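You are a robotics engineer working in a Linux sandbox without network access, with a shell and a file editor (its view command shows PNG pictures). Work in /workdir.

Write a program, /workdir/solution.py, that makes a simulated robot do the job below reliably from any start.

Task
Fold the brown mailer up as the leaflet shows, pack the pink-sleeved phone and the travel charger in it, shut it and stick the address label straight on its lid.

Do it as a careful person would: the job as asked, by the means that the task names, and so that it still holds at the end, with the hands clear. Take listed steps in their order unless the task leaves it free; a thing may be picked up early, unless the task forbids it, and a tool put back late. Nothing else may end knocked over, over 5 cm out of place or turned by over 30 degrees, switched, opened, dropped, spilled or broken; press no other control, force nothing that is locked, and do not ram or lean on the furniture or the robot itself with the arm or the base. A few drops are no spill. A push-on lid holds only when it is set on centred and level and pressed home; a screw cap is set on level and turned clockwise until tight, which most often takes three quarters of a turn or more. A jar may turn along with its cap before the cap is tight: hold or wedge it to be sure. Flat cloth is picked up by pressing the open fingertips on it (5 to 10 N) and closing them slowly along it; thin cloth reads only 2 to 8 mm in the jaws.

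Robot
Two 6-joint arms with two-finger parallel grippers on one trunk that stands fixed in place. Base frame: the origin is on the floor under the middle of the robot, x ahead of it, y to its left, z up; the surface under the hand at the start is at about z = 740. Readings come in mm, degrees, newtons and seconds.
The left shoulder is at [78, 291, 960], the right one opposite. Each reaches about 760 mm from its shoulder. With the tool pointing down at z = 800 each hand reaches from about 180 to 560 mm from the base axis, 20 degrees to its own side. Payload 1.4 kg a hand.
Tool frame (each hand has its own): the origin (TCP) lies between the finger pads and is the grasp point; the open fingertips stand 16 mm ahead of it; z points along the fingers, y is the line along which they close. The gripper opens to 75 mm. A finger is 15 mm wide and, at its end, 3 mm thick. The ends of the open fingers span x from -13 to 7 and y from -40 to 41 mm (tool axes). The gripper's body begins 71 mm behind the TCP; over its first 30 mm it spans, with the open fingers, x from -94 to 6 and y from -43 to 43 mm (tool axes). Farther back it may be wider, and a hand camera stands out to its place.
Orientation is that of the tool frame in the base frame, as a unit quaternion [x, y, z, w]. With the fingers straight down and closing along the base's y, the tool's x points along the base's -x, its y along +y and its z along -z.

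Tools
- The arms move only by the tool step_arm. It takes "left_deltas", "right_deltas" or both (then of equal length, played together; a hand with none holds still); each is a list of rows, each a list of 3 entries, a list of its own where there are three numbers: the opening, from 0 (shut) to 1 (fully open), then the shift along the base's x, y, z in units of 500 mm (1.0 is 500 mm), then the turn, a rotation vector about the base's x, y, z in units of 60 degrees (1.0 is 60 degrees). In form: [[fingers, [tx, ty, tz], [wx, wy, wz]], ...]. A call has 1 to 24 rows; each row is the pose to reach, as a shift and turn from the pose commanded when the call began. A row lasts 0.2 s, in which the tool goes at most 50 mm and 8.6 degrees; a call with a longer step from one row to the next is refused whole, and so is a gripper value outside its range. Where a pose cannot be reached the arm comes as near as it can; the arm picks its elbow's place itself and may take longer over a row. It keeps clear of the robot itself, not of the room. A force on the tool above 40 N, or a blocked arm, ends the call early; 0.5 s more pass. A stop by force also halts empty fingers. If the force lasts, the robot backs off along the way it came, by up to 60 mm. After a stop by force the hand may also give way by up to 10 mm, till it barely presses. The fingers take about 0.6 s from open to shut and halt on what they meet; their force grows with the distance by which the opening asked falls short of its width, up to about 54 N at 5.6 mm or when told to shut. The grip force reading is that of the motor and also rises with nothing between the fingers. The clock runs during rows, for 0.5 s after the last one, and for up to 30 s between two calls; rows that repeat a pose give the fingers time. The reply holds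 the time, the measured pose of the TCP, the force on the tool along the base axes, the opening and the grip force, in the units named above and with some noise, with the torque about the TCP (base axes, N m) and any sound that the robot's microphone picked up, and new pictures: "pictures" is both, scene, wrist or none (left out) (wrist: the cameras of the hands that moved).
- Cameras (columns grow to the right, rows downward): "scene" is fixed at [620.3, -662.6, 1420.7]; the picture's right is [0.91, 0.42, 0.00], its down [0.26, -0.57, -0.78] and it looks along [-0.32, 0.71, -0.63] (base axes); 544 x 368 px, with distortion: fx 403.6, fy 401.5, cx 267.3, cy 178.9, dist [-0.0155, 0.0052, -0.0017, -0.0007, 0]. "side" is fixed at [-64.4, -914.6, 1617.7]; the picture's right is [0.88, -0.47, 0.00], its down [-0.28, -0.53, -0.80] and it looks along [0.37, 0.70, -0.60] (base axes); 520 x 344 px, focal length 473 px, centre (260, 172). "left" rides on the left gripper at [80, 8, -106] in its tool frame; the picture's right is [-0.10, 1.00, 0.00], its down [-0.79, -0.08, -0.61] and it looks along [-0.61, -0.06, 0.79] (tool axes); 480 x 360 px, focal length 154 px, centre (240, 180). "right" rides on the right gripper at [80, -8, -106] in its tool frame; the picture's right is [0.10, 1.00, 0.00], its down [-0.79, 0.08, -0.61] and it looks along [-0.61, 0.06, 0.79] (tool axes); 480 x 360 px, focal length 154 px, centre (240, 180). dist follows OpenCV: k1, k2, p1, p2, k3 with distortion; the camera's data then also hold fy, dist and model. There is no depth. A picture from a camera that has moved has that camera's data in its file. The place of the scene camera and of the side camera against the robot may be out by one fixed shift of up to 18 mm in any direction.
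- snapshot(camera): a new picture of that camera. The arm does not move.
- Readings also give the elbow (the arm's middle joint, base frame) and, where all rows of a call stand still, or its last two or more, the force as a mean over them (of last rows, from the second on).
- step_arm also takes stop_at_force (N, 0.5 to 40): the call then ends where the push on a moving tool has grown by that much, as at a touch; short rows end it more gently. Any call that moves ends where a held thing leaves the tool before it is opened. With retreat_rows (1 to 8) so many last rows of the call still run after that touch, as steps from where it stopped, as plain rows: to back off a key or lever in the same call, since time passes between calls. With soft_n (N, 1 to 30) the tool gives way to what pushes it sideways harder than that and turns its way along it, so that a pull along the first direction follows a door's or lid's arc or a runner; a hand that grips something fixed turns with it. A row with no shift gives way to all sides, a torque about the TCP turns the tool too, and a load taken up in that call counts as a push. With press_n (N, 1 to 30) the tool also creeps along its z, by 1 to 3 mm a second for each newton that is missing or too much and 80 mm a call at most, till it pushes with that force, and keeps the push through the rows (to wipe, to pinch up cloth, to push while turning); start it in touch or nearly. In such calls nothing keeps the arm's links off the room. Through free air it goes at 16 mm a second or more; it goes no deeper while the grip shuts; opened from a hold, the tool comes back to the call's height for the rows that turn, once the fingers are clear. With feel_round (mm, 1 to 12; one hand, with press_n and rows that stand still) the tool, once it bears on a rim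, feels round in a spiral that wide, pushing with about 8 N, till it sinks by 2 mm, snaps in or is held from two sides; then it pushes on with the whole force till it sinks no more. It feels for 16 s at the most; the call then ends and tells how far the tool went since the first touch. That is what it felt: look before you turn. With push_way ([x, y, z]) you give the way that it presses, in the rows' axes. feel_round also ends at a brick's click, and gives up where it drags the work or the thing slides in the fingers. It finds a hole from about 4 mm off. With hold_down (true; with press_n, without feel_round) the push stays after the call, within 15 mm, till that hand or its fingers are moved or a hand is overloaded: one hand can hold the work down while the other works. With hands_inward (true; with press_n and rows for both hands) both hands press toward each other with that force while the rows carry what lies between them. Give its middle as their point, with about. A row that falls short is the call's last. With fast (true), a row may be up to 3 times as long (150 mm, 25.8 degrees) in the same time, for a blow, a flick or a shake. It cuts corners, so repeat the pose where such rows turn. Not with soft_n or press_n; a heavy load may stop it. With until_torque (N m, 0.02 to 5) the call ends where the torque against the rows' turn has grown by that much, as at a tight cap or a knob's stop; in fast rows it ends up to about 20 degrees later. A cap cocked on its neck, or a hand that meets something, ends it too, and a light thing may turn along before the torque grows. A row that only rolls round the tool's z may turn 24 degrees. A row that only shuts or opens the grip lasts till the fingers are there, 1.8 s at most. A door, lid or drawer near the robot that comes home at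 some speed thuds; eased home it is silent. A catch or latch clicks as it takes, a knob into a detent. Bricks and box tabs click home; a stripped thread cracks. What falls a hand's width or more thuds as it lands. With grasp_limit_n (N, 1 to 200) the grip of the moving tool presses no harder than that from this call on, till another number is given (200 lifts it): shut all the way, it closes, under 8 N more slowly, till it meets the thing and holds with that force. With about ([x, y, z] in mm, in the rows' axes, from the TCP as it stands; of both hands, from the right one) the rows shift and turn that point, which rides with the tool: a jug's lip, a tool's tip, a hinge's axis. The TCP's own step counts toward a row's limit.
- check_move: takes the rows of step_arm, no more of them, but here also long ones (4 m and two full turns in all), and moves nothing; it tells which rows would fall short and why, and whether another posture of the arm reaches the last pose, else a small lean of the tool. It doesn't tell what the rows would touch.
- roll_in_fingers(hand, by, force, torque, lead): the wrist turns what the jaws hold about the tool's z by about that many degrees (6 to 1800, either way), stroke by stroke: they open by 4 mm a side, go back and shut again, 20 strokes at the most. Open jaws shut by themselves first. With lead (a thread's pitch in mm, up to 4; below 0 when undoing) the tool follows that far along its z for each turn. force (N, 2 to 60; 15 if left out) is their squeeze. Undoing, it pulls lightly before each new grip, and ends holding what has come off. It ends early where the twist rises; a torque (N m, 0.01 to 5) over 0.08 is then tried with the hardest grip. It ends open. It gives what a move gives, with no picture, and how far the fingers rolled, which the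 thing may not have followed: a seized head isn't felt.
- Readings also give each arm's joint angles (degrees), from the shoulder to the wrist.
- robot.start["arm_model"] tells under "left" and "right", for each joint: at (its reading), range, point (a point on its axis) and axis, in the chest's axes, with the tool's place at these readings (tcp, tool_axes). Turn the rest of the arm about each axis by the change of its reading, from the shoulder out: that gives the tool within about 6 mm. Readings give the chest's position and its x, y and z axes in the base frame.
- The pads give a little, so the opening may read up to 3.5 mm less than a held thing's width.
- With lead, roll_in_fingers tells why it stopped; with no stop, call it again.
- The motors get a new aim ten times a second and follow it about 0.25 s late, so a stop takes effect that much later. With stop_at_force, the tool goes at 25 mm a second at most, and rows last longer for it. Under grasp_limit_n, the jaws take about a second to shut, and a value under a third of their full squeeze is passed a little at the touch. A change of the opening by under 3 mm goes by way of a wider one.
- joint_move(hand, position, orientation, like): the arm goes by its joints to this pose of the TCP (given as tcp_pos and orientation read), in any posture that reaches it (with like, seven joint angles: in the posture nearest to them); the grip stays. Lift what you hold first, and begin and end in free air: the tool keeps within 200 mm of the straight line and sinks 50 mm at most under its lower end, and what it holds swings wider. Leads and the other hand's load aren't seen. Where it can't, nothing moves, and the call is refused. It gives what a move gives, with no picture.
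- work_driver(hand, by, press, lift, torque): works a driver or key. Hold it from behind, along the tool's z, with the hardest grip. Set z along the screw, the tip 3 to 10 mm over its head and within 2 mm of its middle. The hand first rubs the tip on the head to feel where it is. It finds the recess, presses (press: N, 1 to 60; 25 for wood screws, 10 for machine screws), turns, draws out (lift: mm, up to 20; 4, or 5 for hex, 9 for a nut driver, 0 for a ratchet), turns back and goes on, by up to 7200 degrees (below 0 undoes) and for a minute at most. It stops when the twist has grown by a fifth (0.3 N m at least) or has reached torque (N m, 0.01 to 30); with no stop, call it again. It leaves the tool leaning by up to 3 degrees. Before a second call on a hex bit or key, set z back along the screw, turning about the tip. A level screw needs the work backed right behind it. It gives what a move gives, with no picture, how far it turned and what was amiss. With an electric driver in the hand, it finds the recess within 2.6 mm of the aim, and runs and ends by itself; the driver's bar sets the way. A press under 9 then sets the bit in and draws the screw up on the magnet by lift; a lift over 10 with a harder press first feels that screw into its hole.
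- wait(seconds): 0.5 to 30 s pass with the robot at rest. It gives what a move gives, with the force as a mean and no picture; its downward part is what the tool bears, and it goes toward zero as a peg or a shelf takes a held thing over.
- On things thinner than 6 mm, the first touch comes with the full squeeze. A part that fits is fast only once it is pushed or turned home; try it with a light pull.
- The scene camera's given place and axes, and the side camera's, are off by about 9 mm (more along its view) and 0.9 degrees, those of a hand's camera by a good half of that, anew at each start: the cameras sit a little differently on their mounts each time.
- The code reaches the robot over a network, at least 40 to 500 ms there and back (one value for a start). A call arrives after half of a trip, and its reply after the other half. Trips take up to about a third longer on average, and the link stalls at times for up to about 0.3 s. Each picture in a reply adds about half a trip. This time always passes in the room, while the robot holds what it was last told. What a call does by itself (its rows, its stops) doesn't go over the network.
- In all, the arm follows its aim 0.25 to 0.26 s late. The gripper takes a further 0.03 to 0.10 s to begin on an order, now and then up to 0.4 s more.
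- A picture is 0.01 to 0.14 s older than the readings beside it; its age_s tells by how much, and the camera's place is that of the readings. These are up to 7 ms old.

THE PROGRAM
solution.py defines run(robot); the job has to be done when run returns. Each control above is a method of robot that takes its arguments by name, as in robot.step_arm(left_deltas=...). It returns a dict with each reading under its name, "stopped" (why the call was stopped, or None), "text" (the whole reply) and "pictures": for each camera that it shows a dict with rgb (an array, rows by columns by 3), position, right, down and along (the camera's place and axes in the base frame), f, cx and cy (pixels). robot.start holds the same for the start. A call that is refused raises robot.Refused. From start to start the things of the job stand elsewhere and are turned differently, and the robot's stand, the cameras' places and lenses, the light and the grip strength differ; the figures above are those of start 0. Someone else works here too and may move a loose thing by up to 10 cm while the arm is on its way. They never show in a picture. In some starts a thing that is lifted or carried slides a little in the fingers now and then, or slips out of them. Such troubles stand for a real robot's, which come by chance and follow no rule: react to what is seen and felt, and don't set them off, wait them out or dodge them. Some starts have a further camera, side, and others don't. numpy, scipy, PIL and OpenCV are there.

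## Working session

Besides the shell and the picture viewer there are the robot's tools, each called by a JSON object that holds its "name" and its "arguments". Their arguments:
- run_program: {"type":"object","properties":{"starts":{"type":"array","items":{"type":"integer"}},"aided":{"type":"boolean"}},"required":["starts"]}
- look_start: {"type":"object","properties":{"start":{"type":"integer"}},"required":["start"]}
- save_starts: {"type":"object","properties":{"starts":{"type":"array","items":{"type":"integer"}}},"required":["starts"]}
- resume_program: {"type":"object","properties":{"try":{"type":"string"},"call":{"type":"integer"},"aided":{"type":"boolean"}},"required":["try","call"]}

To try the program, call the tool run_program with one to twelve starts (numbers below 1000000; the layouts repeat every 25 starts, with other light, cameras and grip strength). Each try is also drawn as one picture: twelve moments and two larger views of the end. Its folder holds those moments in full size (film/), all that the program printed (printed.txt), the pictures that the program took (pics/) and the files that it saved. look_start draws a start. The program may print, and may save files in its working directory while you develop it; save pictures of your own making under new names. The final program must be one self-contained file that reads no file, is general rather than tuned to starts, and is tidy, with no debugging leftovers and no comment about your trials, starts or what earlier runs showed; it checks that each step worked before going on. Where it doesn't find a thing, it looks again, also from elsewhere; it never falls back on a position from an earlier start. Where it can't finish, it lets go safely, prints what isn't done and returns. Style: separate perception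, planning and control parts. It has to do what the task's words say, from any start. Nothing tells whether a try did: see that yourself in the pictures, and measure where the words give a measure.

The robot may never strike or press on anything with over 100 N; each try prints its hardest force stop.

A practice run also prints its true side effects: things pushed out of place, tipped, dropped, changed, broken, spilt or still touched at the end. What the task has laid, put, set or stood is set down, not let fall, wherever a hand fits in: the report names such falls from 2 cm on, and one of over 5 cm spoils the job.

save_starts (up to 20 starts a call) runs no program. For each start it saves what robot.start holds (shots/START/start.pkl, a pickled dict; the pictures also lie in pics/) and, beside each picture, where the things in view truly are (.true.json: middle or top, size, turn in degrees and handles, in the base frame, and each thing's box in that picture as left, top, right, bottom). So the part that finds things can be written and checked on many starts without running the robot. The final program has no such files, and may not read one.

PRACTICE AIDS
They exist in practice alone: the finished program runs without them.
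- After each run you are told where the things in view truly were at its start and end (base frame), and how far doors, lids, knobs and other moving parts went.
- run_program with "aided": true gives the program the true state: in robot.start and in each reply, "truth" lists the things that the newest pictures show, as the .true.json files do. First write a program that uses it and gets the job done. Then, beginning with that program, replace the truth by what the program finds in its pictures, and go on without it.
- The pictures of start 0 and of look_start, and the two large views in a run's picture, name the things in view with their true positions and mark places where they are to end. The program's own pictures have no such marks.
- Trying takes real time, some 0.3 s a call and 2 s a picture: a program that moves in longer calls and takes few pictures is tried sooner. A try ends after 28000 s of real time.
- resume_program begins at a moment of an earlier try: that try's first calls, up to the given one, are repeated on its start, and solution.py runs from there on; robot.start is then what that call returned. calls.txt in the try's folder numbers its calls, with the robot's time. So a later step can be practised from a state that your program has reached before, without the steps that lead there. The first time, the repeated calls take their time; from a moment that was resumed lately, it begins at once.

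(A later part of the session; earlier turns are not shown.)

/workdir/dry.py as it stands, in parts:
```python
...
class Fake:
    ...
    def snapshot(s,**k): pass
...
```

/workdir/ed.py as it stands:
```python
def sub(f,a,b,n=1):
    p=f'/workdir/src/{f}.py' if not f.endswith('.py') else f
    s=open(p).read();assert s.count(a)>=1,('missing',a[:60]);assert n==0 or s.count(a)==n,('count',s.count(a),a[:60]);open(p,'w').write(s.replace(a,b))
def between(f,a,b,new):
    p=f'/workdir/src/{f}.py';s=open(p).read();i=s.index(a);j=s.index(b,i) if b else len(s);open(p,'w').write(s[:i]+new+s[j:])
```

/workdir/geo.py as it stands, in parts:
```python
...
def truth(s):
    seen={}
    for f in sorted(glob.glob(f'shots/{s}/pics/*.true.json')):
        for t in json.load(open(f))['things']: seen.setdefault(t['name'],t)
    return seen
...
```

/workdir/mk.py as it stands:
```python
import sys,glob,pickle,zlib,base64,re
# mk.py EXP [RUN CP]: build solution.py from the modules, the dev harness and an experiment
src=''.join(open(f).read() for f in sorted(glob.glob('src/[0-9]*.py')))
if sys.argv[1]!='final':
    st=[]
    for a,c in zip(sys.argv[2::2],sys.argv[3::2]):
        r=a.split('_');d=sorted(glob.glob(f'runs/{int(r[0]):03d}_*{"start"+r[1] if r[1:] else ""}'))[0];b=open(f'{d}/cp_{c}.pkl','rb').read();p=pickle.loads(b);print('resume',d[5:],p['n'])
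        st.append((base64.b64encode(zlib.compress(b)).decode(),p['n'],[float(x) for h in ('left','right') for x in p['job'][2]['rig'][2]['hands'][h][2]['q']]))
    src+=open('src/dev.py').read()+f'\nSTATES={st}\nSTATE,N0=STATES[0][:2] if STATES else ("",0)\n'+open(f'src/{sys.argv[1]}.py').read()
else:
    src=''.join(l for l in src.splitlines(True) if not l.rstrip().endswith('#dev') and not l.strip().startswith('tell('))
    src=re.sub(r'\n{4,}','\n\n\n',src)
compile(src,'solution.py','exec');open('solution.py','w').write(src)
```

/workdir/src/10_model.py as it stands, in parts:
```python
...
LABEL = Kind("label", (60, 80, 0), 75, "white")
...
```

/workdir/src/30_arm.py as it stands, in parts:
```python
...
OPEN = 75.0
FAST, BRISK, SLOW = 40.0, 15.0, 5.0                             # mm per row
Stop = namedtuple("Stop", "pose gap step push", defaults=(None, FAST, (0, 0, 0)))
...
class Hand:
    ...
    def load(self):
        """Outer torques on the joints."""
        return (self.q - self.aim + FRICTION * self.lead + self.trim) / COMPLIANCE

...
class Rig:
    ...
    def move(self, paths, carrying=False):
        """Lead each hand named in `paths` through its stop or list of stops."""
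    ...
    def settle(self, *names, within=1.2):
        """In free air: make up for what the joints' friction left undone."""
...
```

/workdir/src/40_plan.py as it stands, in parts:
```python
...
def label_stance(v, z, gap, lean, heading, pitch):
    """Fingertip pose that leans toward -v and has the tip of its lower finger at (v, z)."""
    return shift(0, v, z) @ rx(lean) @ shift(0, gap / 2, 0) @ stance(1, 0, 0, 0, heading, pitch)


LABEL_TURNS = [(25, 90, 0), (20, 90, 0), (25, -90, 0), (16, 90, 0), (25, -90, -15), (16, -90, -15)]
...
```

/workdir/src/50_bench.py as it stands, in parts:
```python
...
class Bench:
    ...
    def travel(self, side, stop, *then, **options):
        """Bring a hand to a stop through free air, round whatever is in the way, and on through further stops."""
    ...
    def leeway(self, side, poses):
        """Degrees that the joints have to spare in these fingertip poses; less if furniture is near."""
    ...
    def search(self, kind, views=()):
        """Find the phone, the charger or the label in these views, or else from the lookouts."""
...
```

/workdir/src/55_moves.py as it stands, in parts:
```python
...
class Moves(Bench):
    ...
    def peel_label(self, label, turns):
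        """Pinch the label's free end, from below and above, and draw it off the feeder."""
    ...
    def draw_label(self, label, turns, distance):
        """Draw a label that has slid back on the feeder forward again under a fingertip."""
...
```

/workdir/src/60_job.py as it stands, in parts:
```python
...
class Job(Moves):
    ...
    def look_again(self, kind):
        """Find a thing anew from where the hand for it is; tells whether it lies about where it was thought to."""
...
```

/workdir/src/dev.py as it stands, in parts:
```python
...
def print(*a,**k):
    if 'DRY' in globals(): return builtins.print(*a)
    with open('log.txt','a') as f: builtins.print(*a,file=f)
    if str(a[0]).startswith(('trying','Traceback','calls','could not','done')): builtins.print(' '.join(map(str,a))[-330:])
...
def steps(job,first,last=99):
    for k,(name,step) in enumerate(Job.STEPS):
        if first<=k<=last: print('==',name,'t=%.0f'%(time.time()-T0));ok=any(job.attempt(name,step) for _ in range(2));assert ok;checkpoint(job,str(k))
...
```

{"name": "run_program", "arguments": {"starts": [45,20], "aided": true}}

```text
start 45: the program ran to its end; ended at 194 s after 83 calls; force stops 0; side effects: post label is still touched; picture: runs/085_start45/film.png
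truly, at the start (base frame, mm): brown mailer middle [459.0, -73.0, 741.0], turned -74.0 degrees; pink-sleeved phone middle [631.0, 177.0, 748.0], turned 47.0 degrees; brown mailer inside top [463.0, -72.0, 743.0], turned -74.0 degrees; travel charger middle [497.0, 285.0, 749.0], turned -159.0 degrees; address label middle [415.0, -404.0, 815.0], turned -89.0 degrees; brown mailer left inner wall middle [406.0, 111.0, 741.0], turned to 0.0 degrees (shut 90.0, open 0.0); brown mailer left front ear middle [345.0, 19.0, 741.0], turned to -0.0 degrees (shut 90.0, open 0.0); brown mailer left wall top middle [415.0, 81.0, 741.0], turned to 0.0 degrees (shut 90.0, open 0.0); brown mailer left outer wall middle [424.0, 50.0, 741.0], turned to -0.0 degrees (shut 90.0, open 0.0); brown mailer front wall middle [378.0, -96.0, 741.0], turned to 0.0 degrees (shut 90.0, open 0.0); brown mailer right front ear middle [412.0, -211.0, 741.0], turned to -0.0 degrees (shut 90.0, open 0.0); brown mailer left back ear middle [507.0, 66.0, 741.0], turned to 0.0 degrees (shut 90.0, open 0.0); brown mailer right outer wall middle [495.0, -195.0, 741.0], turned to -0.0 degrees (shut 90.0, open 0.0); brown mailer right wall top middle [504.0, -226.0, 741.0], turned to 0.0 degrees (shut 90.0, open 0.0); brown mailer right inner wall middle [513.0, -257.0, 741.0], turned to 0.0 degrees (shut 90.0, open 0.0); brown mailer back wall middle [542.0, -49.0, 741.0], turned to -0.0 degrees (shut 90.0, open 0.0)
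truly, at the end (base frame, mm): brown mailer middle [459.0, -73.0, 741.0], turned -74.0 degrees; pink-sleeved phone middle [631.0, 177.0, 748.0], turned 47.0 degrees; brown mailer inside top [463.0, -72.0, 743.0], turned -74.0 degrees; travel charger middle [497.0, 285.0, 749.0], turned -159.0 degrees; address label middle [471.0, -125.0, 957.0], turned -179.0 degrees; brown mailer right outer wall middle [495.0, -195.0, 741.0], turned to -0.0 degrees (shut 90.0, open 0.0); brown mailer right front ear middle [412.0, -211.0, 741.0], turned to -0.0 degrees (shut 90.0, open 0.0); brown mailer right wall top middle [504.0, -226.0, 741.0], turned to 0.0 degrees (shut 90.0, open 0.0); brown mailer left inner wall middle [406.0, 111.0, 741.0], turned to 0.0 degrees (shut 90.0, open 0.0); brown mailer left wall top middle [415.0, 81.0, 741.0], turned to 0.0 degrees (shut 90.0, open 0.0); brown mailer right inner wall middle [513.0, -257.0, 741.0], turned to 0.0 degrees (shut 90.0, open 0.0); brown mailer front wall middle [378.0, -96.0, 741.0], turned to 0.0 degrees (shut 90.0, open 0.0); brown mailer right back ear middle [574.0, -164.0, 741.0], turned to 0.0 degrees (shut 90.0, open 0.0); brown mailer left back ear middle [507.0, 66.0, 741.0], turned to 0.0 degrees (shut 90.0, open 0.0); brown mailer left outer wall middle [424.0, 50.0, 741.0], turned to -0.0 degrees (shut 90.0, open 0.0); brown mailer back wall middle [542.0, -49.0, 741.0], turned to -0.0 degrees (shut 90.0, open 0.0)
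truly, parts that move: brown mailer left inner wall turns from 90 (shut) to 0 (open) degrees: 0 at the start, 0 to 0 on the way, 0 at the end; brown mailer left front ear turns from 90 (shut) to 0 (open) degrees: -0 at the start, -0 to -0 on the way, -0 at the end; brown mailer left wall top turns from 90 (shut) to 0 (open) degrees: 0 at the start, 0 to 0 on the way, 0 at the end; brown mailer left outer wall turns from 90 (shut) to 0 (open) degrees: -0 at the start, -0 to -0 on the way, -0 at the end; brown mailer front wall turns from 90 (shut) to 0 (open) degrees: 0 at the start, 0 to 0 on the way, 0 at the end; brown mailer right front ear turns from 90 (shut) to 0 (open) degrees: -0 at the start, -0 to -0 on the way, -0 at the end; brown mailer left back ear turns from 90 (shut) to 0 (open) degrees: 0 at the start, 0 to 0 on the way, 0 at the end; brown mailer right outer wall turns from 90 (shut) to 0 (open) degrees: -0 at the start, -0 to -0 on the way, -0 at the end
(25, 90, 0)
(-34, -16) [0. 0. 0.] -89.0 0 [814.0, 816.0] g 74.8 0.0 F [-0.4  0.4  1.1]
(-31, -8) [1. 0. 4.] -89.0 0 [815.0, 822.0] g 74.8 0.0 F [ 0.4  0.1 -0.1]
(-28, 0) [2. 0. 8.] -89.0 0 [815.0, 831.0] g 74.7 0.1 F [ 0.6 -0.  -1. ]
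(-24, 6) [ 5.  0. 11.] -89.0 0 [815.0, 836.0] g 74.8 0.0 F [ 0.4  0.1 -0.7]
(-20, 9) [ 6.  0. 12.] -89.0 0 [815.0, 839.0] g 74.8 0.0 F [ 0.2  0.  -0.2]
back [0. 0. 0.] -89.0 0 [814.0, 816.0] g 74.8 0.0 F [ 0.5 -0.  -1.1]
harsh [3. 0. 9.] -89.0 0 [815.0, 833.0] g 74.8 0.1 F [ 2.1 -0.1 -0.4]
back [0. 0. 0.] -89.0 0 [814.0, 816.0] g 74.8 0.1 F [-0.2 -0.1 -0.1]
harsh [2. 0. 8.] -89.0 0 [815.0, 831.0] g 74.8 0.1 F [ 2.8  0.  -1.3]
back [0. 0. 0.] -89.0 0 [814.0, 816.0] g 74.8 0.0 F [-0.1  0.1  0.2]
harsh [ 8.  0. 19.] -89.0 34 [815.0, 852.0] g 74.8 0.0 F [ 0.3  0.1 -0.6]
back [-16.  -1.  12.] -89.0 17 [815.0, 839.0] g 74.8 0.1 F [ 0.1  0.1 -0.3]
Traceback run:2447 experiment:2477 search:1375 Trouble('the label is nowhere to be seen')
calls 83 real 162

start 20: the program ran to its end; ended at 162 s after 76 calls; force stops 0; side effects: none; picture: runs/085_start20/film.png
truly, at the start (base frame, mm): brown mailer middle [459.0, -73.0, 741.0], turned -74.0 degrees; pink-sleeved phone middle [631.0, 177.0, 748.0], turned 47.0 degrees; brown mailer inside top [463.0, -72.0, 743.0], turned -74.0 degrees; travel charger middle [497.0, 285.0, 749.0], turned -159.0 degrees; address label middle [415.0, -405.0, 815.0], turned -89.0 degrees; brown mailer front wall middle [377.0, -97.0, 741.0], turned to 0.0 degrees (shut 90.0, open 0.0); brown mailer right front ear middle [412.0, -211.0, 741.0], turned to -0.0 degrees (shut 90.0, open 0.0); brown mailer left front ear middle [345.0, 19.0, 741.0], turned to -0.0 degrees (shut 90.0, open 0.0); brown mailer right outer wall middle [495.0, -195.0, 741.0], turned to -0.0 degrees (shut 90.0, open 0.0); brown mailer left outer wall middle [424.0, 50.0, 741.0], turned to -0.0 degrees (shut 90.0, open 0.0); brown mailer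 right wall top middle [504.0, -226.0, 741.0], turned to 0.0 degrees (shut 90.0, open 0.0); brown mailer left wall top middle [415.0, 81.0, 741.0], turned to 0.0 degrees (shut 90.0, open 0.0); brown mailer back wall middle [542.0, -49.0, 741.0], turned to -0.0 degrees (shut 90.0, open 0.0); brown mailer right inner wall middle [513.0, -257.0, 741.0], turned to 0.0 degrees (shut 90.0, open 0.0); brown mailer left inner wall middle [406.0, 111.0, 741.0], turned to 0.0 degrees (shut 90.0, open 0.0); brown mailer right back ear middle [574.0, -164.0, 741.0], turned to 0.0 degrees (shut 90.0, open 0.0)
truly, at the end (base frame, mm): brown mailer middle [459.0, -73.0, 741.0], turned -74.0 degrees; pink-sleeved phone middle [631.0, 177.0, 748.0], turned 47.0 degrees; brown mailer inside top [463.0, -72.0, 743.0], turned -74.0 degrees; travel charger middle [497.0, 285.0, 749.0], turned -159.0 degrees; address label middle [440.0, -403.0, 816.0], turned -90.0 degrees; label feeder middle [458.0, -404.0, 777.0], turned -89.0 degrees; brown mailer right inner wall middle [513.0, -257.0, 741.0], turned to 0.0 degrees (shut 90.0, open 0.0); brown mailer right front ear middle [412.0, -211.0, 741.0], turned to -0.0 degrees (shut 90.0, open 0.0); brown mailer right wall top middle [504.0, -226.0, 741.0], turned to 0.0 degrees (shut 90.0, open 0.0); brown mailer left inner wall middle [406.0, 111.0, 741.0], turned to 0.0 degrees (shut 90.0, open 0.0); brown mailer right outer wall middle [495.0, -195.0, 741.0], turned to -0.0 degrees (shut 90.0, open 0.0); brown mailer left wall top middle [415.0, 81.0, 741.0], turned to 0.0 degrees (shut 90.0, open 0.0); brown mailer left outer wall middle [424.0, 50.0, 741.0], turned to -0.0 degrees (shut 90.0, open 0.0); brown mailer left front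 ear middle [345.0, 19.0, 741.0], turned to -0.0 degrees (shut 90.0, open 0.0); pink polishing cloth middle [690.0, -494.0, 758.0]; brown mailer right back ear middle [574.0, -164.0, 741.0], turned to 0.0 degrees (shut 90.0, open 0.0)
truly, parts that move: brown mailer front wall turns from 90 (shut) to 0 (open) degrees: 0 at the start, 0 to 0 on the way, 0 at the end; brown mailer right front ear turns from 90 (shut) to 0 (open) degrees: -0 at the start, -0 to -0 on the way, -0 at the end; brown mailer left front ear turns from 90 (shut) to 0 (open) degrees: -0 at the start, -0 to -0 on the way, -0 at the end; brown mailer right outer wall turns from 90 (shut) to 0 (open) degrees: -0 at the start, -0 to -0 on the way, -0 at the end; brown mailer left outer wall turns from 90 (shut) to 0 (open) degrees: -0 at the start, -0 to -0 on the way, -0 at the end; brown mailer right wall top turns from 90 (shut) to 0 (open) degrees: 0 at the start, 0 to 0 on the way, 0 at the end; brown mailer left wall top turns from 90 (shut) to 0 (open) degrees: 0 at the start, 0 to 0 on the way, 0 at the end; brown mailer back wall turns from 90 (shut) to 0 (open) degrees: -0 at the start, -0 to -0 on the way, -0 at the end
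(25, 90, 0)
(-34, -16) [0. 0. 0.] -89.0 0 [814.0, 816.0] g 74.6 0.1 F [ 0.2  0.1 -0.4]
(-31, -8) [0. 0. 4.] -89.0 0 [815.0, 823.0] g 74.6 0.1 F [ 1.4 -0.4 -2.1]
(-28, 0) [2. 0. 8.] -89.0 0 [815.0, 831.0] g 74.6 0.3 F [ 1.2 -0.3 -1.7]
(-24, 6) [ 5.  1. 11.] -89.0 0 [815.0, 838.0] g 74.6 0.0 F [ 0.1  0.  -0.5]
(-20, 9) [ 6.  1. 12.] -89.0 0 [815.0, 838.0] g 74.6 0.1 F [ 0.3  0.2 -0.3]
back [0. 0. 0.] -89.0 0 [814.0, 816.0] g 74.6 0.1 F [ 0.3 -0.  -0.9]
harsh [10.  1. 13.] -89.0 74 [815.0, 841.0] g 74.6 0.0 F [-0.   0.2 -0.2]
back [0. 0. 0.] -89.0 0 [814.0, 816.0] g 74.6 0.0 F [ 0.9 -0.4 -1.7]
harsh [ 7.  1. 17.] -90.0 60 [815.0, 849.0] g 74.6 0.1 F [ 0.9  0.1 -1.4]
back [0. 0. 0.] -89.0 0 [814.0, 816.0] g 74.6 0.1 F [ 0.7  0.  -1.2]
harsh [ 8.  1. 19.] -89.0 55 [815.0, 854.0] g 74.6 0.0 F [ 1.3 -0.4 -2.2]
back [0. 0. 0.] -89.0 0 [814.0, 816.0] g 74.6 0.1 F [ 0.5 -0.  -0.7]
slid 0.016389978795643856
peeled [25.  2.  1.] -90.0 2 [815.0, 817.0] g 0.1 42.6 F [-0.1 -0.  -0.3]
calls 76 real 127
```

```bash
cd /workdir && python3 - <<'E'
import pickle,numpy as np
for run in ('085_start20','084_start45','083_start45'):
  L=pickle.load(open(f'/workdir/runs/{run}/log.pkl','rb'))
  for e in L[-9:]:
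    o=e['o']
    print(e['n'],e['f'],e['tag'],o.get('t'),np.round(o.get('right_tcp_pos',[]),1),o.get('right_finger_gap'),o.get('right_grip_force'),[ (t['centre'],t['tilt'],t['foot_top_z']) for t in o.get('truth') or [] if t['name']=='address label'],[l for l in o['text'].split('\n') if 'heard' in l or 'held' in l])
E
ls runs/085_start20/ runs/085_start20/film; tail -5 runs/085_start20/log.txt; grep -l "" runs/*_start20/log.txt runs/*_start45/log.txt
```

```text
68 step_arm  144.5 [ 376.9 -394.2  877. ] 50.0 0.1 [([415.0, -405.0, 815.0], 0, [814.0, 816.0])] []
69 snapshot  None [] None None [([415.0, -405.0, 815.0], 0, [814.0, 816.0])] []
70 step_arm  146.3 [ 397.7 -397.2  824.7] 74.7 0.1 [([415.0, -405.0, 815.0], 0, [814.0, 816.0])] []
71 step_arm  147.2 [ 400.5 -398.3  827.3] 74.7 0.0 [([415.0, -405.0, 815.0], 0, [814.0, 816.0])] []
72 step_arm  148.0 [ 399.  -397.4  826.5] 74.7 0.0 [([415.0, -405.0, 815.0], 0, [814.0, 816.0])] []
73 step_arm  153.2 [ 425.6 -398.4  849.8] 74.7 0.1 [([420.0, -404.0, 830.0], 25, [815.0, 845.0])] []
74 step_arm up 157.1 [ 391.5 -398.2  834. ] 0.1 42.0 [([440.0, -403.0, 816.0], 2, [815.0, 817.0])] []
75 step_arm shut 161.7 [ 412.3 -398.5  912.5] 0.1 42.6 [([440.0, -403.0, 816.0], 2, [815.0, 817.0])] []
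76 snapshot shut None [] None None [([440.0, -403.0, 816.0], 2, [815.0, 817.0])] []
68 snapshot  None [] None None [([415.0, -404.0, 815.0], 0, [815.0, 816.0])] []
69 step_arm  146.8 [ 391.1 -398.   825.9] 49.9 0.1 [([415.0, -404.0, 815.0], 0, [815.0, 816.0])] []
70 step_arm  148.0 [ 394.3 -398.4  826.6] 49.9 0.0 [([415.0, -404.0, 815.0], 0, [815.0, 816.0])] []
71 step_arm  149.2 [ 393.8 -398.2  827.1] 49.9 0.1 [([415.0, -404.0, 815.0], 0, [815.0, 816.0])] []
72 step_arm  153.6 [ 410.6 -399.3  844.8] 39.5 0.2 [([449.0, -405.0, 815.0], 0, [815.0, 815.0])] []
73 step_arm  157.1 [ 390.7 -397.7  834.4] 0.1 42.0 [([449.0, -405.0, 815.0], 0, [815.0, 815.0])] []
74 step_arm shut 162.0 [ 412.5 -398.7  913. ] 0.1 42.4 [([449.0, -405.0, 815.0], 0, [815.0, 815.0])] []
75 snapshot shut None [] None None [([449.0, -405.0, 815.0], 0, [815.0, 815.0])] []
76 snapshot shut None [] None None [([449.0, -405.0, 815.0], 0, [815.0, 815.0])] []
56 step_arm pushed 134.6 [ 392.2 -399.1  825.3] 49.6 0.0 [([415.0, -404.0, 815.0], 0, [814.0, 816.0])] []
57 step_arm pushed 135.8 [ 395.2 -400.7  830.2] 49.6 0.1 [([415.0, -404.0, 815.0], 0, [814.0, 816.0])] []
58 step_arm pushed 136.9 [ 393.4 -399.1  826.5] 49.6 0.1 [([415.0, -404.0, 815.0], 0, [814.0, 816.0])] []
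59 step_arm pushed 138.1 [ 391.4 -399.9  825.8] 49.6 0.1 [([415.0, -404.0, 815.0], 0, [814.0, 816.0])] []
60 step_arm pushed 143.1 [ 409.3 -400.5  843.8] 39.5 0.1 [([421.0, -404.0, 828.0], 4, [815.0, 840.0])] []
61 step_arm pushed 146.3 [ 393.7 -399.7  834.7] 0.3 55.1 [([420.0, -405.0, 829.0], 8, [815.0, 843.0])] []
62 step_arm shut 151.2 [ 412.  -398.9  911.6] 0.3 55.1 [([422.0, -405.0, 883.0], 67, [846.0, 920.0])] []
63 snapshot shut None [] None None [([422.0, -405.0, 883.0], 67, [846.0, 920.0])] []
64 snapshot shut None [] None None [([422.0, -405.0, 883.0], 67, [846.0, 920.0])] []
runs/085_start20/:
calls.txt
cp_0.pkl
film
film.png
log.pkl
log.txt
pics
printed.txt
solution.py

runs/085_start20/film:
00_0s.png
01_11s.png
02_25s.png
03_39s.png
04_52s.png
05_68s.png
06_89s.png
07_103s.png
08_116s.png
09_136s.png
10_153s.png
11_162s.png
   found label [ 422.6 -400.8  -89.3] 80 1.71
   again label [-1.5 -3.  -0.2] 80 1.0 1.0
up r[310.5 -125.3 99.3] e[0. -0.4 -0.5] F[0.1 0.4 -0.4] g75 | 459,-73,741 -74 t0 
shut r[301.1 -157.9 83.5] e[-0.2 -0.4 -0.5] F[-0. -0.1 0.4] g0 | 
calls 76 real 127
runs/073_start20/log.txt
runs/078_start20/log.txt
runs/079_start20/log.txt
runs/085_start20/log.txt
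runs/082_start45/log.txt
runs/083_start45/log.txt
runs/084_start45/log.txt
runs/085_start45/log.txt
```

```bash
cd /workdir && python3 - <<'E'
from ed import *
between('55_moves','''    def peel_label(self''','''    def draw_label(self''','''    def peel_label(self, label, turns):
        """Tip the label's free end up with the lower finger, pinch it and draw the label off the feeder."""
        def stop(v, z, gap, step=2):
            return Stop(label.pose @ label_stance(v, z, gap, *turns), gap, step)

        self.rig.move({"right": stop(-47, -15, OPEN, BRISK)})
        self.rig.settle("right")
        self.rig.move({"right": [stop(-34, -16, OPEN, 3), stop(-32, -8, OPEN), stop(-29.5, -1, OPEN), stop(-27, 2, OPEN)]})
        tell(self, 'up', 'right')
        self.rig.move({"right": [stop(-27, 2, 30, 3), stop(-27, 2, 10)]})
        tell(self, 'near', 'right')
        self.rig.move({"right": [stop(-21, 6, 0)] * 2})
        tell(self, 'shut', 'right')
        self.rig.move({"right": [stop(-20, 25, 0, 4), stop(-12, 50, 0, 4), stop(0, 85, 0, SLOW)]})

''')
E
cat > src/x40.py <<'E'
def experiment(job,r):
    global tell
    steps(job,0,0)
    def L(tag):
        t=r.truth['address label'];builtins.print(tag,np.array(t['centre'])-c0,t['tilt'],t['foot_top_z'],'g',job.rig['right'].gap,job.rig['right'].grip)
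    label=job.search(LABEL);c0=np.array(r.truth['address label']['centre'])
    def reach(turns): return job.leeway(1, [label.pose @ label_stance(v, z, 50, *turns) for v, z in ((-58, 40), (-41, -9), (0, 85))])
    turns = next((turns for turns in LABEL_TURNS if reach(turns) > 7), max(LABEL_TURNS, key=reach))
    builtins.print(turns)
    job.travel(1, Stop(label.pose @ label_stance(-58, 40, 50, *turns), 50));job.look_again(LABEL);label=job.things[LABEL]
    tell=lambda job,tag,*a,**k:L(tag)
    job.peel_label(label,turns);r.snapshot(camera='right');L('peeled')
E
python3 mk.py x40
```

```text
(no output)
```

{"name": "run_program", "arguments": {"starts": [45,20,70,95,7,13], "aided": true}}

```text
start 45: the program ran to its end; ended at 132 s after 56 calls; force stops 0; side effects: post label is still touched; picture: runs/086_start45/film.png
truly, at the start (base frame, mm): brown mailer middle [459.0, -73.0, 741.0], turned -74.0 degrees; pink-sleeved phone middle [631.0, 177.0, 748.0], turned 47.0 degrees; brown mailer inside top [463.0, -72.0, 743.0], turned -74.0 degrees; travel charger middle [497.0, 285.0, 749.0], turned -159.0 degrees; address label middle [415.0, -404.0, 815.0], turned -89.0 degrees; brown mailer left inner wall middle [406.0, 111.0, 741.0], turned to 0.0 degrees (shut 90.0, open 0.0); brown mailer left front ear middle [345.0, 19.0, 741.0], turned to -0.0 degrees (shut 90.0, open 0.0); brown mailer left wall top middle [415.0, 81.0, 741.0], turned to 0.0 degrees (shut 90.0, open 0.0); brown mailer left outer wall middle [424.0, 50.0, 741.0], turned to -0.0 degrees (shut 90.0, open 0.0); brown mailer front wall middle [378.0, -96.0, 741.0], turned to 0.0 degrees (shut 90.0, open 0.0); brown mailer right front ear middle [412.0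, -211.0, 741.0], turned to -0.0 degrees (shut 90.0, open 0.0); brown mailer left back ear middle [507.0, 66.0, 741.0], turned to 0.0 degrees (shut 90.0, open 0.0); brown mailer right outer wall middle [495.0, -195.0, 741.0], turned to -0.0 degrees (shut 90.0, open 0.0); brown mailer right wall top middle [504.0, -226.0, 741.0], turned to 0.0 degrees (shut 90.0, open 0.0); brown mailer right inner wall middle [513.0, -257.0, 741.0], turned to 0.0 degrees (shut 90.0, open 0.0); brown mailer back wall middle [542.0, -49.0, 741.0], turned to -0.0 degrees (shut 90.0, open 0.0)
truly, at the end (base frame, mm): brown mailer middle [459.0, -73.0, 741.0], turned -74.0 degrees; pink-sleeved phone middle [631.0, 177.0, 748.0], turned 47.0 degrees; brown mailer inside top [463.0, -72.0, 743.0], turned -74.0 degrees; travel charger middle [497.0, 285.0, 749.0], turned -159.0 degrees; address label middle [423.0, -405.0, 885.0], turned -90.0 degrees; label feeder middle [458.0, -404.0, 777.0], turned -89.0 degrees; brown mailer right inner wall middle [513.0, -257.0, 741.0], turned to 0.0 degrees (shut 90.0, open 0.0); brown mailer right front ear middle [412.0, -211.0, 741.0], turned to -0.0 degrees (shut 90.0, open 0.0); brown mailer right wall top middle [504.0, -226.0, 741.0], turned to 0.0 degrees (shut 90.0, open 0.0); brown mailer left inner wall middle [406.0, 111.0, 741.0], turned to 0.0 degrees (shut 90.0, open 0.0); brown mailer right outer wall middle [495.0, -195.0, 741.0], turned to -0.0 degrees (shut 90.0, open 0.0); brown mailer left wall top middle [415.0, 81.0, 741.0], turned to 0.0 degrees (shut 90.0, open 0.0); brown mailer left outer wall middle [424.0, 50.0, 741.0], turned to -0.0 degrees (shut 90.0, open 0.0); brown mailer left front ear middle [345.0, 19.0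, 741.0], turned to -0.0 degrees (shut 90.0, open 0.0); pink polishing cloth middle [690.0, -494.0, 758.0]; brown mailer right back ear middle [574.0, -164.0, 741.0], turned to 0.0 degrees (shut 90.0, open 0.0)
truly, parts that move: brown mailer left inner wall turns from 90 (shut) to 0 (open) degrees: 0 at the start, 0 to 0 on the way, 0 at the end; brown mailer left front ear turns from 90 (shut) to 0 (open) degrees: -0 at the start, -0 to -0 on the way, -0 at the end; brown mailer left wall top turns from 90 (shut) to 0 (open) degrees: 0 at the start, 0 to 0 on the way, 0 at the end; brown mailer left outer wall turns from 90 (shut) to 0 (open) degrees: -0 at the start, -0 to -0 on the way, -0 at the end; brown mailer front wall turns from 90 (shut) to 0 (open) degrees: 0 at the start, 0 to 0 on the way, 0 at the end; brown mailer right front ear turns from 90 (shut) to 0 (open) degrees: -0 at the start, -0 to -0 on the way, -0 at the end; brown mailer left back ear turns from 90 (shut) to 0 (open) degrees: 0 at the start, 0 to 0 on the way, 0 at the end; brown mailer right outer wall turns from 90 (shut) to 0 (open) degrees: -0 at the start, -0 to -0 on the way, -0 at the end
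(25, 90, 0)
up [ 3.  0. 10.] 0 [815.0, 834.0] g 75.4 0.0
near [ 3.  0. 12.] 14 [815.0, 839.0] g 10.0 0.1
shut [ 8.  0. 15.] 11 [815.0, 845.0] g 0.1 55.4
peeled [ 8. -1. 70.] 67 [848.0, 922.0] g 0.1 55.3
calls 56 real 142

start 20: the program ran to its end; ended at 111 s after 55 calls; force stops 0; side effects: post label is still touched; picture: runs/086_start20/film.png
truly, at the start (base frame, mm): brown mailer middle [459.0, -73.0, 741.0], turned -74.0 degrees; pink-sleeved phone middle [631.0, 177.0, 748.0], turned 47.0 degrees; brown mailer inside top [463.0, -72.0, 743.0], turned -74.0 degrees; travel charger middle [497.0, 285.0, 749.0], turned -159.0 degrees; address label middle [415.0, -405.0, 815.0], turned -89.0 degrees; brown mailer front wall middle [377.0, -97.0, 741.0], turned to 0.0 degrees (shut 90.0, open 0.0); brown mailer right front ear middle [412.0, -211.0, 741.0], turned to -0.0 degrees (shut 90.0, open 0.0); brown mailer left front ear middle [345.0, 19.0, 741.0], turned to -0.0 degrees (shut 90.0, open 0.0); brown mailer right outer wall middle [495.0, -195.0, 741.0], turned to -0.0 degrees (shut 90.0, open 0.0); brown mailer left outer wall middle [424.0, 50.0, 741.0], turned to -0.0 degrees (shut 90.0, open 0.0); brown mailer right wall top middle [504.0, -226.0, 741.0], turned to 0.0 degrees (shut 90.0, open 0.0); brown mailer left wall top middle [415.0, 81.0, 741.0], turned to 0.0 degrees (shut 90.0, open 0.0); brown mailer back wall middle [542.0, -49.0, 741.0], turned to -0.0 degrees (shut 90.0, open 0.0); brown mailer right inner wall middle [513.0, -257.0, 741.0], turned to 0.0 degrees (shut 90.0, open 0.0); brown mailer left inner wall middle [406.0, 111.0, 741.0], turned to 0.0 degrees (shut 90.0, open 0.0); brown mailer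 right back ear middle [574.0, -164.0, 741.0], turned to 0.0 degrees (shut 90.0, open 0.0)
truly, at the end (base frame, mm): brown mailer middle [459.0, -73.0, 741.0], turned -74.0 degrees; pink-sleeved phone middle [631.0, 177.0, 748.0], turned 47.0 degrees; brown mailer inside top [463.0, -72.0, 743.0], turned -74.0 degrees; travel charger middle [497.0, 285.0, 749.0], turned -159.0 degrees; address label middle [424.0, -406.0, 881.0], turned -90.0 degrees; label feeder middle [458.0, -404.0, 777.0], turned -90.0 degrees; brown mailer right inner wall middle [513.0, -257.0, 741.0], turned to 0.0 degrees (shut 90.0, open 0.0); brown mailer right front ear middle [412.0, -211.0, 741.0], turned to -0.0 degrees (shut 90.0, open 0.0); brown mailer right wall top middle [504.0, -226.0, 741.0], turned to 0.0 degrees (shut 90.0, open 0.0); brown mailer left inner wall middle [406.0, 111.0, 741.0], turned to 0.0 degrees (shut 90.0, open 0.0); brown mailer right outer wall middle [495.0, -195.0, 741.0], turned to -0.0 degrees (shut 90.0, open 0.0); brown mailer left wall top middle [415.0, 81.0, 741.0], turned to 0.0 degrees (shut 90.0, open 0.0); brown mailer left outer wall middle [424.0, 50.0, 741.0], turned to -0.0 degrees (shut 90.0, open 0.0); brown mailer left front ear middle [345.0, 19.0, 741.0], turned to -0.0 degrees (shut 90.0, open 0.0); pink polishing cloth middle [690.0, -494.0, 758.0]; brown mailer right back ear middle [574.0, -164.0, 741.0], turned to 0.0 degrees (shut 90.0, open 0.0)
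truly, parts that move: brown mailer front wall turns from 90 (shut) to 0 (open) degrees: 0 at the start, 0 to 0 on the way, 0 at the end; brown mailer right front ear turns from 90 (shut) to 0 (open) degrees: -0 at the start, -0 to -0 on the way, -0 at the end; brown mailer left front ear turns from 90 (shut) to 0 (open) degrees: -0 at the start, -0 to -0 on the way, -0 at the end; brown mailer right outer wall turns from 90 (shut) to 0 (open) degrees: -0 at the start, -0 to -0 on the way, -0 at the end; brown mailer left outer wall turns from 90 (shut) to 0 (open) degrees: -0 at the start, -0 to -0 on the way, -0 at the end; brown mailer right wall top turns from 90 (shut) to 0 (open) degrees: 0 at the start, 0 to 0 on the way, 0 at the end; brown mailer left wall top turns from 90 (shut) to 0 (open) degrees: 0 at the start, 0 to 0 on the way, 0 at the end; brown mailer back wall turns from 90 (shut) to 0 (open) degrees: -0 at the start, -0 to -0 on the way, -0 at the end
(25, 90, 0)
up [2. 0. 8.] 0 [815.0, 831.0] g 74.7 0.1
near [3. 0. 9.] 0 [815.0, 832.0] g 9.7 0.0
shut [ 8.  1. 13.] 3 [815.0, 841.0] g 0.1 54.9
peeled [ 9. -2. 65.] 67 [843.0, 917.0] g 0.1 55.2
calls 55 real 137

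start 70: the program ran to its end; ended at 111 s after 54 calls; force stops 0; side effects: post label is still touched; picture: runs/086_start70/film.png
truly, at the start (base frame, mm): brown mailer middle [459.0, -73.0, 741.0], turned -74.0 degrees; pink-sleeved phone middle [631.0, 177.0, 748.0], turned 47.0 degrees; brown mailer inside top [463.0, -72.0, 743.0], turned -74.0 degrees; travel charger middle [497.0, 285.0, 749.0], turned -159.0 degrees; address label middle [415.0, -405.0, 815.0], turned -89.0 degrees; brown mailer left front ear middle [345.0, 19.0, 741.0], turned to -0.0 degrees (shut 90.0, open 0.0); brown mailer left inner wall middle [406.0, 111.0, 741.0], turned to 0.0 degrees (shut 90.0, open 0.0); brown mailer left wall top middle [415.0, 81.0, 741.0], turned to 0.0 degrees (shut 90.0, open 0.0); brown mailer left outer wall middle [424.0, 50.0, 741.0], turned to -0.0 degrees (shut 90.0, open 0.0); brown mailer front wall middle [377.0, -97.0, 741.0], turned to 0.0 degrees (shut 90.0, open 0.0); brown mailer right front ear middle [412.0, -211.0, 741.0], turned to -0.0 degrees (shut 90.0, open 0.0); brown mailer left back ear middle [507.0, 66.0, 741.0], turned to 0.0 degrees (shut 90.0, open 0.0); brown mailer right outer wall middle [495.0, -195.0, 741.0], turned to -0.0 degrees (shut 90.0, open 0.0); brown mailer right wall top middle [504.0, -226.0, 741.0], turned to 0.0 degrees (shut 90.0, open 0.0); brown mailer back wall middle [542.0, -49.0, 741.0], turned to -0.0 degrees (shut 90.0, open 0.0); brown mailer right inner wall middle [513.0, -257.0, 741.0], turned to 0.0 degrees (shut 90.0, open 0.0)
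truly, at the end (base frame, mm): brown mailer middle [459.0, -73.0, 741.0], turned -74.0 degrees; pink-sleeved phone middle [631.0, 177.0, 748.0], turned 47.0 degrees; brown mailer inside top [463.0, -72.0, 743.0], turned -74.0 degrees; travel charger middle [497.0, 285.0, 749.0], turned -159.0 degrees; address label middle [420.0, -406.0, 884.0], turned -89.0 degrees; label feeder middle [458.0, -404.0, 777.0], turned -89.0 degrees; brown mailer right inner wall middle [513.0, -257.0, 741.0], turned to 0.0 degrees (shut 90.0, open 0.0); brown mailer right front ear middle [412.0, -211.0, 741.0], turned to -0.0 degrees (shut 90.0, open 0.0); brown mailer right wall top middle [504.0, -226.0, 741.0], turned to 0.0 degrees (shut 90.0, open 0.0); brown mailer left inner wall middle [406.0, 111.0, 741.0], turned to 0.0 degrees (shut 90.0, open 0.0); brown mailer right outer wall middle [495.0, -195.0, 741.0], turned to -0.0 degrees (shut 90.0, open 0.0); brown mailer left wall top middle [415.0, 81.0, 741.0], turned to 0.0 degrees (shut 90.0, open 0.0); brown mailer left outer wall middle [424.0, 50.0, 741.0], turned to -0.0 degrees (shut 90.0, open 0.0); brown mailer left front ear middle [345.0, 19.0, 741.0], turned to -0.0 degrees (shut 90.0, open 0.0); pink polishing cloth middle [690.0, -494.0, 758.0]; brown mailer left back ear middle [507.0, 66.0, 741.0], turned to 0.0 degrees (shut 90.0, open 0.0)
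truly, parts that move: brown mailer left front ear turns from 90 (shut) to 0 (open) degrees: -0 at the start, -0 to -0 on the way, -0 at the end; brown mailer left inner wall turns from 90 (shut) to 0 (open) degrees: 0 at the start, 0 to 0 on the way, 0 at the end; brown mailer left wall top turns from 90 (shut) to 0 (open) degrees: 0 at the start, 0 to 0 on the way, 0 at the end; brown mailer left outer wall turns from 90 (shut) to 0 (open) degrees: -0 at the start, -0 to -0 on the way, -0 at the end; brown mailer front wall turns from 90 (shut) to 0 (open) degrees: 0 at the start, 0 to 0 on the way, 0 at the end; brown mailer right front ear turns from 90 (shut) to 0 (open) degrees: -0 at the start, -0 to -0 on the way, -0 at the end; brown mailer left back ear turns from 90 (shut) to 0 (open) degrees: 0 at the start, 0 to 0 on the way, 0 at the end; brown mailer right outer wall turns from 90 (shut) to 0 (open) degrees: -0 at the start, -0 to -0 on the way, -0 at the end
(25, 90, 0)
up [3. 0. 9.] 0 [815.0, 832.0] g 75.1 0.0
near [ 3.  1. 11.] 10 [815.0, 836.0] g 9.9 0.0
shut [ 3.  2. 13.] 3 [815.0, 841.0] g 0.5 55.1
peeled [ 5. -1. 68.] 67 [846.0, 920.0] g 0.5 55.4
calls 54 real 135

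start 95: the program ran to its end; ended at 111 s after 55 calls; force stops 0; side effects: post label is still touched; picture: runs/086_start95/film.png
truly, at the start (base frame, mm): brown mailer middle [459.0, -73.0, 741.0], turned -74.0 degrees; pink-sleeved phone middle [631.0, 177.0, 748.0], turned 47.0 degrees; brown mailer inside top [463.0, -72.0, 743.0], turned -74.0 degrees; travel charger middle [497.0, 285.0, 749.0], turned -159.0 degrees; address label middle [415.0, -404.0, 815.0], turned -89.0 degrees; brown mailer front wall middle [378.0, -96.0, 741.0], turned to 0.0 degrees (shut 90.0, open 0.0); brown mailer right front ear middle [412.0, -211.0, 741.0], turned to -0.0 degrees (shut 90.0, open 0.0); brown mailer left front ear middle [345.0, 19.0, 741.0], turned to -0.0 degrees (shut 90.0, open 0.0); brown mailer right outer wall middle [495.0, -195.0, 741.0], turned to -0.0 degrees (shut 90.0, open 0.0); brown mailer right wall top middle [504.0, -226.0, 741.0], turned to 0.0 degrees (shut 90.0, open 0.0); brown mailer left outer wall middle [424.0, 50.0, 741.0], turned to -0.0 degrees (shut 90.0, open 0.0); brown mailer right inner wall middle [513.0, -257.0, 741.0], turned to 0.0 degrees (shut 90.0, open 0.0); brown mailer left wall top middle [415.0, 81.0, 741.0], turned to 0.0 degrees (shut 90.0, open 0.0); label feeder middle [458.0, -404.0, 777.0], turned -89.0 degrees; brown mailer back wall middle [542.0, -49.0, 741.0], turned to -0.0 degrees (shut 90.0, open 0.0); brown mailer right back ear middle [574.0, -164.0, 741.0], turned to 0.0 degrees (shut 90.0, open 0.0)
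truly, at the end (base frame, mm): brown mailer middle [459.0, -73.0, 741.0], turned -74.0 degrees; pink-sleeved phone middle [631.0, 177.0, 748.0], turned 47.0 degrees; brown mailer inside top [463.0, -72.0, 743.0], turned -74.0 degrees; travel charger middle [497.0, 285.0, 749.0], turned -159.0 degrees; address label middle [423.0, -405.0, 881.0], turned -89.0 degrees; label feeder middle [458.0, -404.0, 777.0], turned -90.0 degrees; brown mailer right inner wall middle [513.0, -257.0, 741.0], turned to 0.0 degrees (shut 90.0, open 0.0); brown mailer right front ear middle [412.0, -211.0, 741.0], turned to -0.0 degrees (shut 90.0, open 0.0); brown mailer right wall top middle [504.0, -226.0, 741.0], turned to 0.0 degrees (shut 90.0, open 0.0); brown mailer left inner wall middle [406.0, 111.0, 741.0], turned to 0.0 degrees (shut 90.0, open 0.0); brown mailer right outer wall middle [495.0, -195.0, 741.0], turned to -0.0 degrees (shut 90.0, open 0.0); brown mailer left wall top middle [415.0, 81.0, 741.0], turned to 0.0 degrees (shut 90.0, open 0.0); brown mailer left outer wall middle [424.0, 50.0, 741.0], turned to -0.0 degrees (shut 90.0, open 0.0); brown mailer left front ear middle [345.0, 19.0, 741.0], turned to -0.0 degrees (shut 90.0, open 0.0); pink polishing cloth middle [690.0, -494.0, 758.0]; brown mailer right back ear middle [574.0, -164.0, 741.0], turned to 0.0 degrees (shut 90.0, open 0.0)
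truly, parts that move: brown mailer front wall turns from 90 (shut) to 0 (open) degrees: 0 at the start, 0 to 0 on the way, 0 at the end; brown mailer right front ear turns from 90 (shut) to 0 (open) degrees: -0 at the start, -0 to -0 on the way, -0 at the end; brown mailer left front ear turns from 90 (shut) to 0 (open) degrees: -0 at the start, -0 to -0 on the way, -0 at the end; brown mailer right outer wall turns from 90 (shut) to 0 (open) degrees: -0 at the start, -0 to -0 on the way, -0 at the end; brown mailer right wall top turns from 90 (shut) to 0 (open) degrees: 0 at the start, 0 to 0 on the way, 0 at the end; brown mailer left outer wall turns from 90 (shut) to 0 (open) degrees: -0 at the start, -0 to -0 on the way, -0 at the end; brown mailer right inner wall turns from 90 (shut) to 0 (open) degrees: 0 at the start, 0 to 0 on the way, 0 at the end; brown mailer left wall top turns from 90 (shut) to 0 (open) degrees: 0 at the start, 0 to 0 on the way, 0 at the end
(25, 90, 0)
up [3. 0. 9.] 0 [815.0, 832.0] g 74.6 0.1
near [2. 0. 9.] 7 [815.0, 833.0] g 10.1 0.1
shut [ 8.  0. 13.] 2 [815.0, 840.0] g 0.3 55.3
peeled [ 8. -1. 66.] 67 [844.0, 918.0] g 0.3 54.6
calls 55 real 137

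start 7: the program ran to its end; ended at 154 s after 70 calls; force stops 0; side effects: post label is still touched; picture: runs/086_start7/film.png
truly, at the start (base frame, mm): brown mailer middle [478.0, 49.0, 741.0], turned 179.0 degrees; pink-sleeved phone middle [341.0, 196.0, 748.0], turned 43.0 degrees; brown mailer inside top [478.0, 45.0, 743.0], turned 179.0 degrees; travel charger middle [361.0, 309.0, 749.0], turned -6.0 degrees; address label middle [248.0, -292.0, 815.0], turned -61.0 degrees; brown mailer right lid wing middle [367.0, -120.0, 741.0], turned to 0.0 degrees (shut 90.0, open 0.0); brown mailer right back ear middle [357.0, -34.0, 741.0], turned to 0.0 degrees (shut 90.0, open 0.0); label feeder middle [286.0, -271.0, 777.0], turned -61.0 degrees; brown mailer right front ear middle [359.0, 135.0, 741.0], turned to -0.0 degrees (shut 90.0, open 0.0); brown mailer right wall top middle [318.0, 51.0, 741.0], turned to 0.0 degrees (shut 90.0, open 0.0); brown mailer lid middle [475.0, -121.0, 741.0], turned to -0.0 degrees (shut 90.0, open 0.0); brown mailer right inner wall middle [286.0, 51.0, 741.0], turned to 0.0 degrees (shut 90.0, open 0.0); brown mailer right outer wall middle [350.0, 51.0, 741.0], turned to -0.0 degrees (shut 90.0, open 0.0); brown mailer back wall middle [477.0, -37.0, 741.0], turned to -0.0 degrees (shut 90.0, open 0.0); brown mailer tuck flap middle [474.0, -201.0, 741.0], turned to -0.0 degrees (shut 90.0, open 0.0); brown mailer front wall middle [479.0, 134.0, 741.0], turned to 0.0 degrees (shut 90.0, open 0.0)
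truly, at the end (base frame, mm): brown mailer middle [478.0, 49.0, 741.0], turned 179.0 degrees; pink-sleeved phone middle [341.0, 196.0, 748.0], turned 43.0 degrees; brown mailer inside top [478.0, 45.0, 743.0], turned 179.0 degrees; travel charger middle [361.0, 309.0, 749.0], turned -6.0 degrees; address label middle [253.0, -292.0, 880.0], turned -61.0 degrees; label feeder middle [286.0, -271.0, 777.0], turned -61.0 degrees; brown mailer right front ear middle [359.0, 135.0, 741.0], turned to -0.0 degrees (shut 90.0, open 0.0); brown mailer right lid wing middle [367.0, -120.0, 741.0], turned to 0.0 degrees (shut 90.0, open 0.0); brown mailer front wall middle [479.0, 134.0, 741.0], turned to 0.0 degrees (shut 90.0, open 0.0); brown mailer right outer wall middle [350.0, 51.0, 741.0], turned to -0.0 degrees (shut 90.0, open 0.0); brown mailer right wall top middle [318.0, 51.0, 741.0], turned to 0.0 degrees (shut 90.0, open 0.0); brown mailer tuck flap middle [474.0, -201.0, 741.0], turned to -0.0 degrees (shut 90.0, open 0.0); brown mailer right inner wall middle [286.0, 51.0, 741.0], turned to 0.0 degrees (shut 90.0, open 0.0); brown mailer right back ear middle [357.0, -34.0, 741.0], turned to 0.0 degrees (shut 90.0, open 0.0); brown mailer lid middle [475.0, -121.0, 741.0], turned to -0.0 degrees (shut 90.0, open 0.0); pink polishing cloth middle [540.0, -394.0, 758.0]
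truly, parts that move: brown mailer right lid wing turns from 90 (shut) to 0 (open) degrees: 0 at the start, 0 to 0 on the way, 0 at the end; brown mailer right back ear turns from 90 (shut) to 0 (open) degrees: 0 at the start, 0 to 0 on the way, 0 at the end; brown mailer right front ear turns from 90 (shut) to 0 (open) degrees: -0 at the start, -0 to -0 on the way, -0 at the end; brown mailer right wall top turns from 90 (shut) to 0 (open) degrees: 0 at the start, 0 to 0 on the way, 0 at the end; brown mailer lid turns from 90 (shut) to 0 (open) degrees: -0 at the start, -0 to -0 on the way, -0 at the end; brown mailer right inner wall turns from 90 (shut) to 0 (open) degrees: 0 at the start, 0 to 0 on the way, 0 at the end; brown mailer right outer wall turns from 90 (shut) to 0 (open) degrees: -0 at the start, -0 to -0 on the way, -0 at the end; brown mailer back wall turns from 90 (shut) to 0 (open) degrees: -0 at the start, -0 to -0 on the way, -0 at the end
(16, -90, -15)
up [ 3.  2. 10.] 0 [815.0, 834.0] g 74.9 0.1
near [ 4.  2. 11.] 0 [815.0, 836.0] g 9.8 0.8
shut [ 8.  4. 14.] 2 [815.0, 842.0] g 0.5 2.4
peeled [ 5.  0. 65.] 75 [842.0, 919.0] g 0.5 1.7
calls 70 real 168

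start 13: the program ran to its end; ended at 119 s after 56 calls; force stops 0; side effects: post label is still touched; picture: runs/086_start13/film.png
truly, at the start (base frame, mm): brown mailer middle [458.0, -6.0, 741.0], turned -34.0 degrees; pink-sleeved phone middle [290.0, 374.0, 748.0], turned -107.0 degrees; brown mailer inside top [460.0, -2.0, 743.0], turned -34.0 degrees; travel charger middle [458.0, 419.0, 749.0], turned 136.0 degrees; address label middle [387.0, -311.0, 815.0], turned -65.0 degrees; label feeder middle [425.0, -293.0, 777.0], turned -65.0 degrees; brown mailer left back ear middle [405.0, 131.0, 741.0], turned to 0.0 degrees (shut 90.0, open 0.0); brown mailer left inner wall middle [299.0, 101.0, 741.0], turned to 0.0 degrees (shut 90.0, open 0.0); brown mailer left wall top middle [325.0, 84.0, 741.0], turned to 0.0 degrees (shut 90.0, open 0.0); brown mailer left lid wing middle [463.0, 196.0, 741.0], turned to 0.0 degrees (shut 90.0, open 0.0); brown mailer left outer wall middle [352.0, 66.0, 741.0], turned to -0.0 degrees (shut 90.0, open 0.0); brown mailer left front ear middle [311.0, -9.0, 741.0], turned to -0.0 degrees (shut 90.0, open 0.0); brown mailer back wall middle [506.0, 66.0, 741.0], turned to -0.0 degrees (shut 90.0, open 0.0); brown mailer lid middle [552.0, 135.0, 741.0], turned to -0.0 degrees (shut 90.0, open 0.0); pink polishing cloth middle [590.0, -394.0, 758.0]; brown mailer tuck flap middle [597.0, 202.0, 741.0], turned to -0.0 degrees (shut 90.0, open 0.0)
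truly, at the end (base frame, mm): brown mailer middle [458.0, -6.0, 741.0], turned -34.0 degrees; pink-sleeved phone middle [290.0, 374.0, 748.0], turned -107.0 degrees; brown mailer inside top [460.0, -2.0, 743.0], turned -34.0 degrees; travel charger middle [458.0, 419.0, 749.0], turned 136.0 degrees; address label middle [392.0, -311.0, 880.0], turned -65.0 degrees; label feeder middle [425.0, -293.0, 777.0], turned -65.0 degrees; brown mailer left back ear middle [405.0, 131.0, 741.0], turned to 0.0 degrees (shut 90.0, open 0.0); pink polishing cloth middle [590.0, -394.0, 758.0]; brown mailer left lid wing middle [463.0, 196.0, 741.0], turned to 0.0 degrees (shut 90.0, open 0.0); brown mailer left inner wall middle [299.0, 101.0, 741.0], turned to 0.0 degrees (shut 90.0, open 0.0); brown mailer right front ear middle [510.0, -142.0, 741.0], turned to -0.0 degrees (shut 90.0, open 0.0); brown mailer left wall top middle [325.0, 84.0, 741.0], turned to 0.0 degrees (shut 90.0, open 0.0); brown mailer left outer wall middle [352.0, 66.0, 741.0], turned to -0.0 degrees (shut 90.0, open 0.0); brown mailer front wall middle [410.0, -76.0, 741.0], turned to 0.0 degrees (shut 90.0, open 0.0); brown mailer back wall middle [506.0, 66.0, 741.0], turned to -0.0 degrees (shut 90.0, open 0.0); brown mailer lid middle [552.0, 135.0, 741.0], turned to -0.0 degrees (shut 90.0, open 0.0)
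truly, parts that move: brown mailer left back ear turns from 90 (shut) to 0 (open) degrees: 0 at the start, 0 to 0 on the way, 0 at the end; brown mailer left inner wall turns from 90 (shut) to 0 (open) degrees: 0 at the start, 0 to 0 on the way, 0 at the end; brown mailer left wall top turns from 90 (shut) to 0 (open) degrees: 0 at the start, 0 to 0 on the way, 0 at the end; brown mailer left lid wing turns from 90 (shut) to 0 (open) degrees: 0 at the start, 0 to 0 on the way, 0 at the end; brown mailer left outer wall turns from 90 (shut) to 0 (open) degrees: -0 at the start, -0 to -0 on the way, -0 at the end; brown mailer left front ear turns from 90 (shut) to 0 (open) degrees: -0 at the start, -0 to -0 on the way, -0 at the end; brown mailer back wall turns from 90 (shut) to 0 (open) degrees: -0 at the start, -0 to -0 on the way, -0 at the end; brown mailer lid turns from 90 (shut) to 0 (open) degrees: -0 at the start, -0 to -0 on the way, -0 at the end
(25, -90, 0)
up [1. 0. 8.] 0 [815.0, 830.0] g 74.6 0.4
near [0. 1. 9.] 0 [815.0, 833.0] g 9.4 0.0
shut [ 4.  3. 13.] 4 [815.0, 841.0] g 0.2 59.2
peeled [ 5.  0. 65.] 67 [843.0, 917.0] g 0.2 59.2
calls 56 real 132
```

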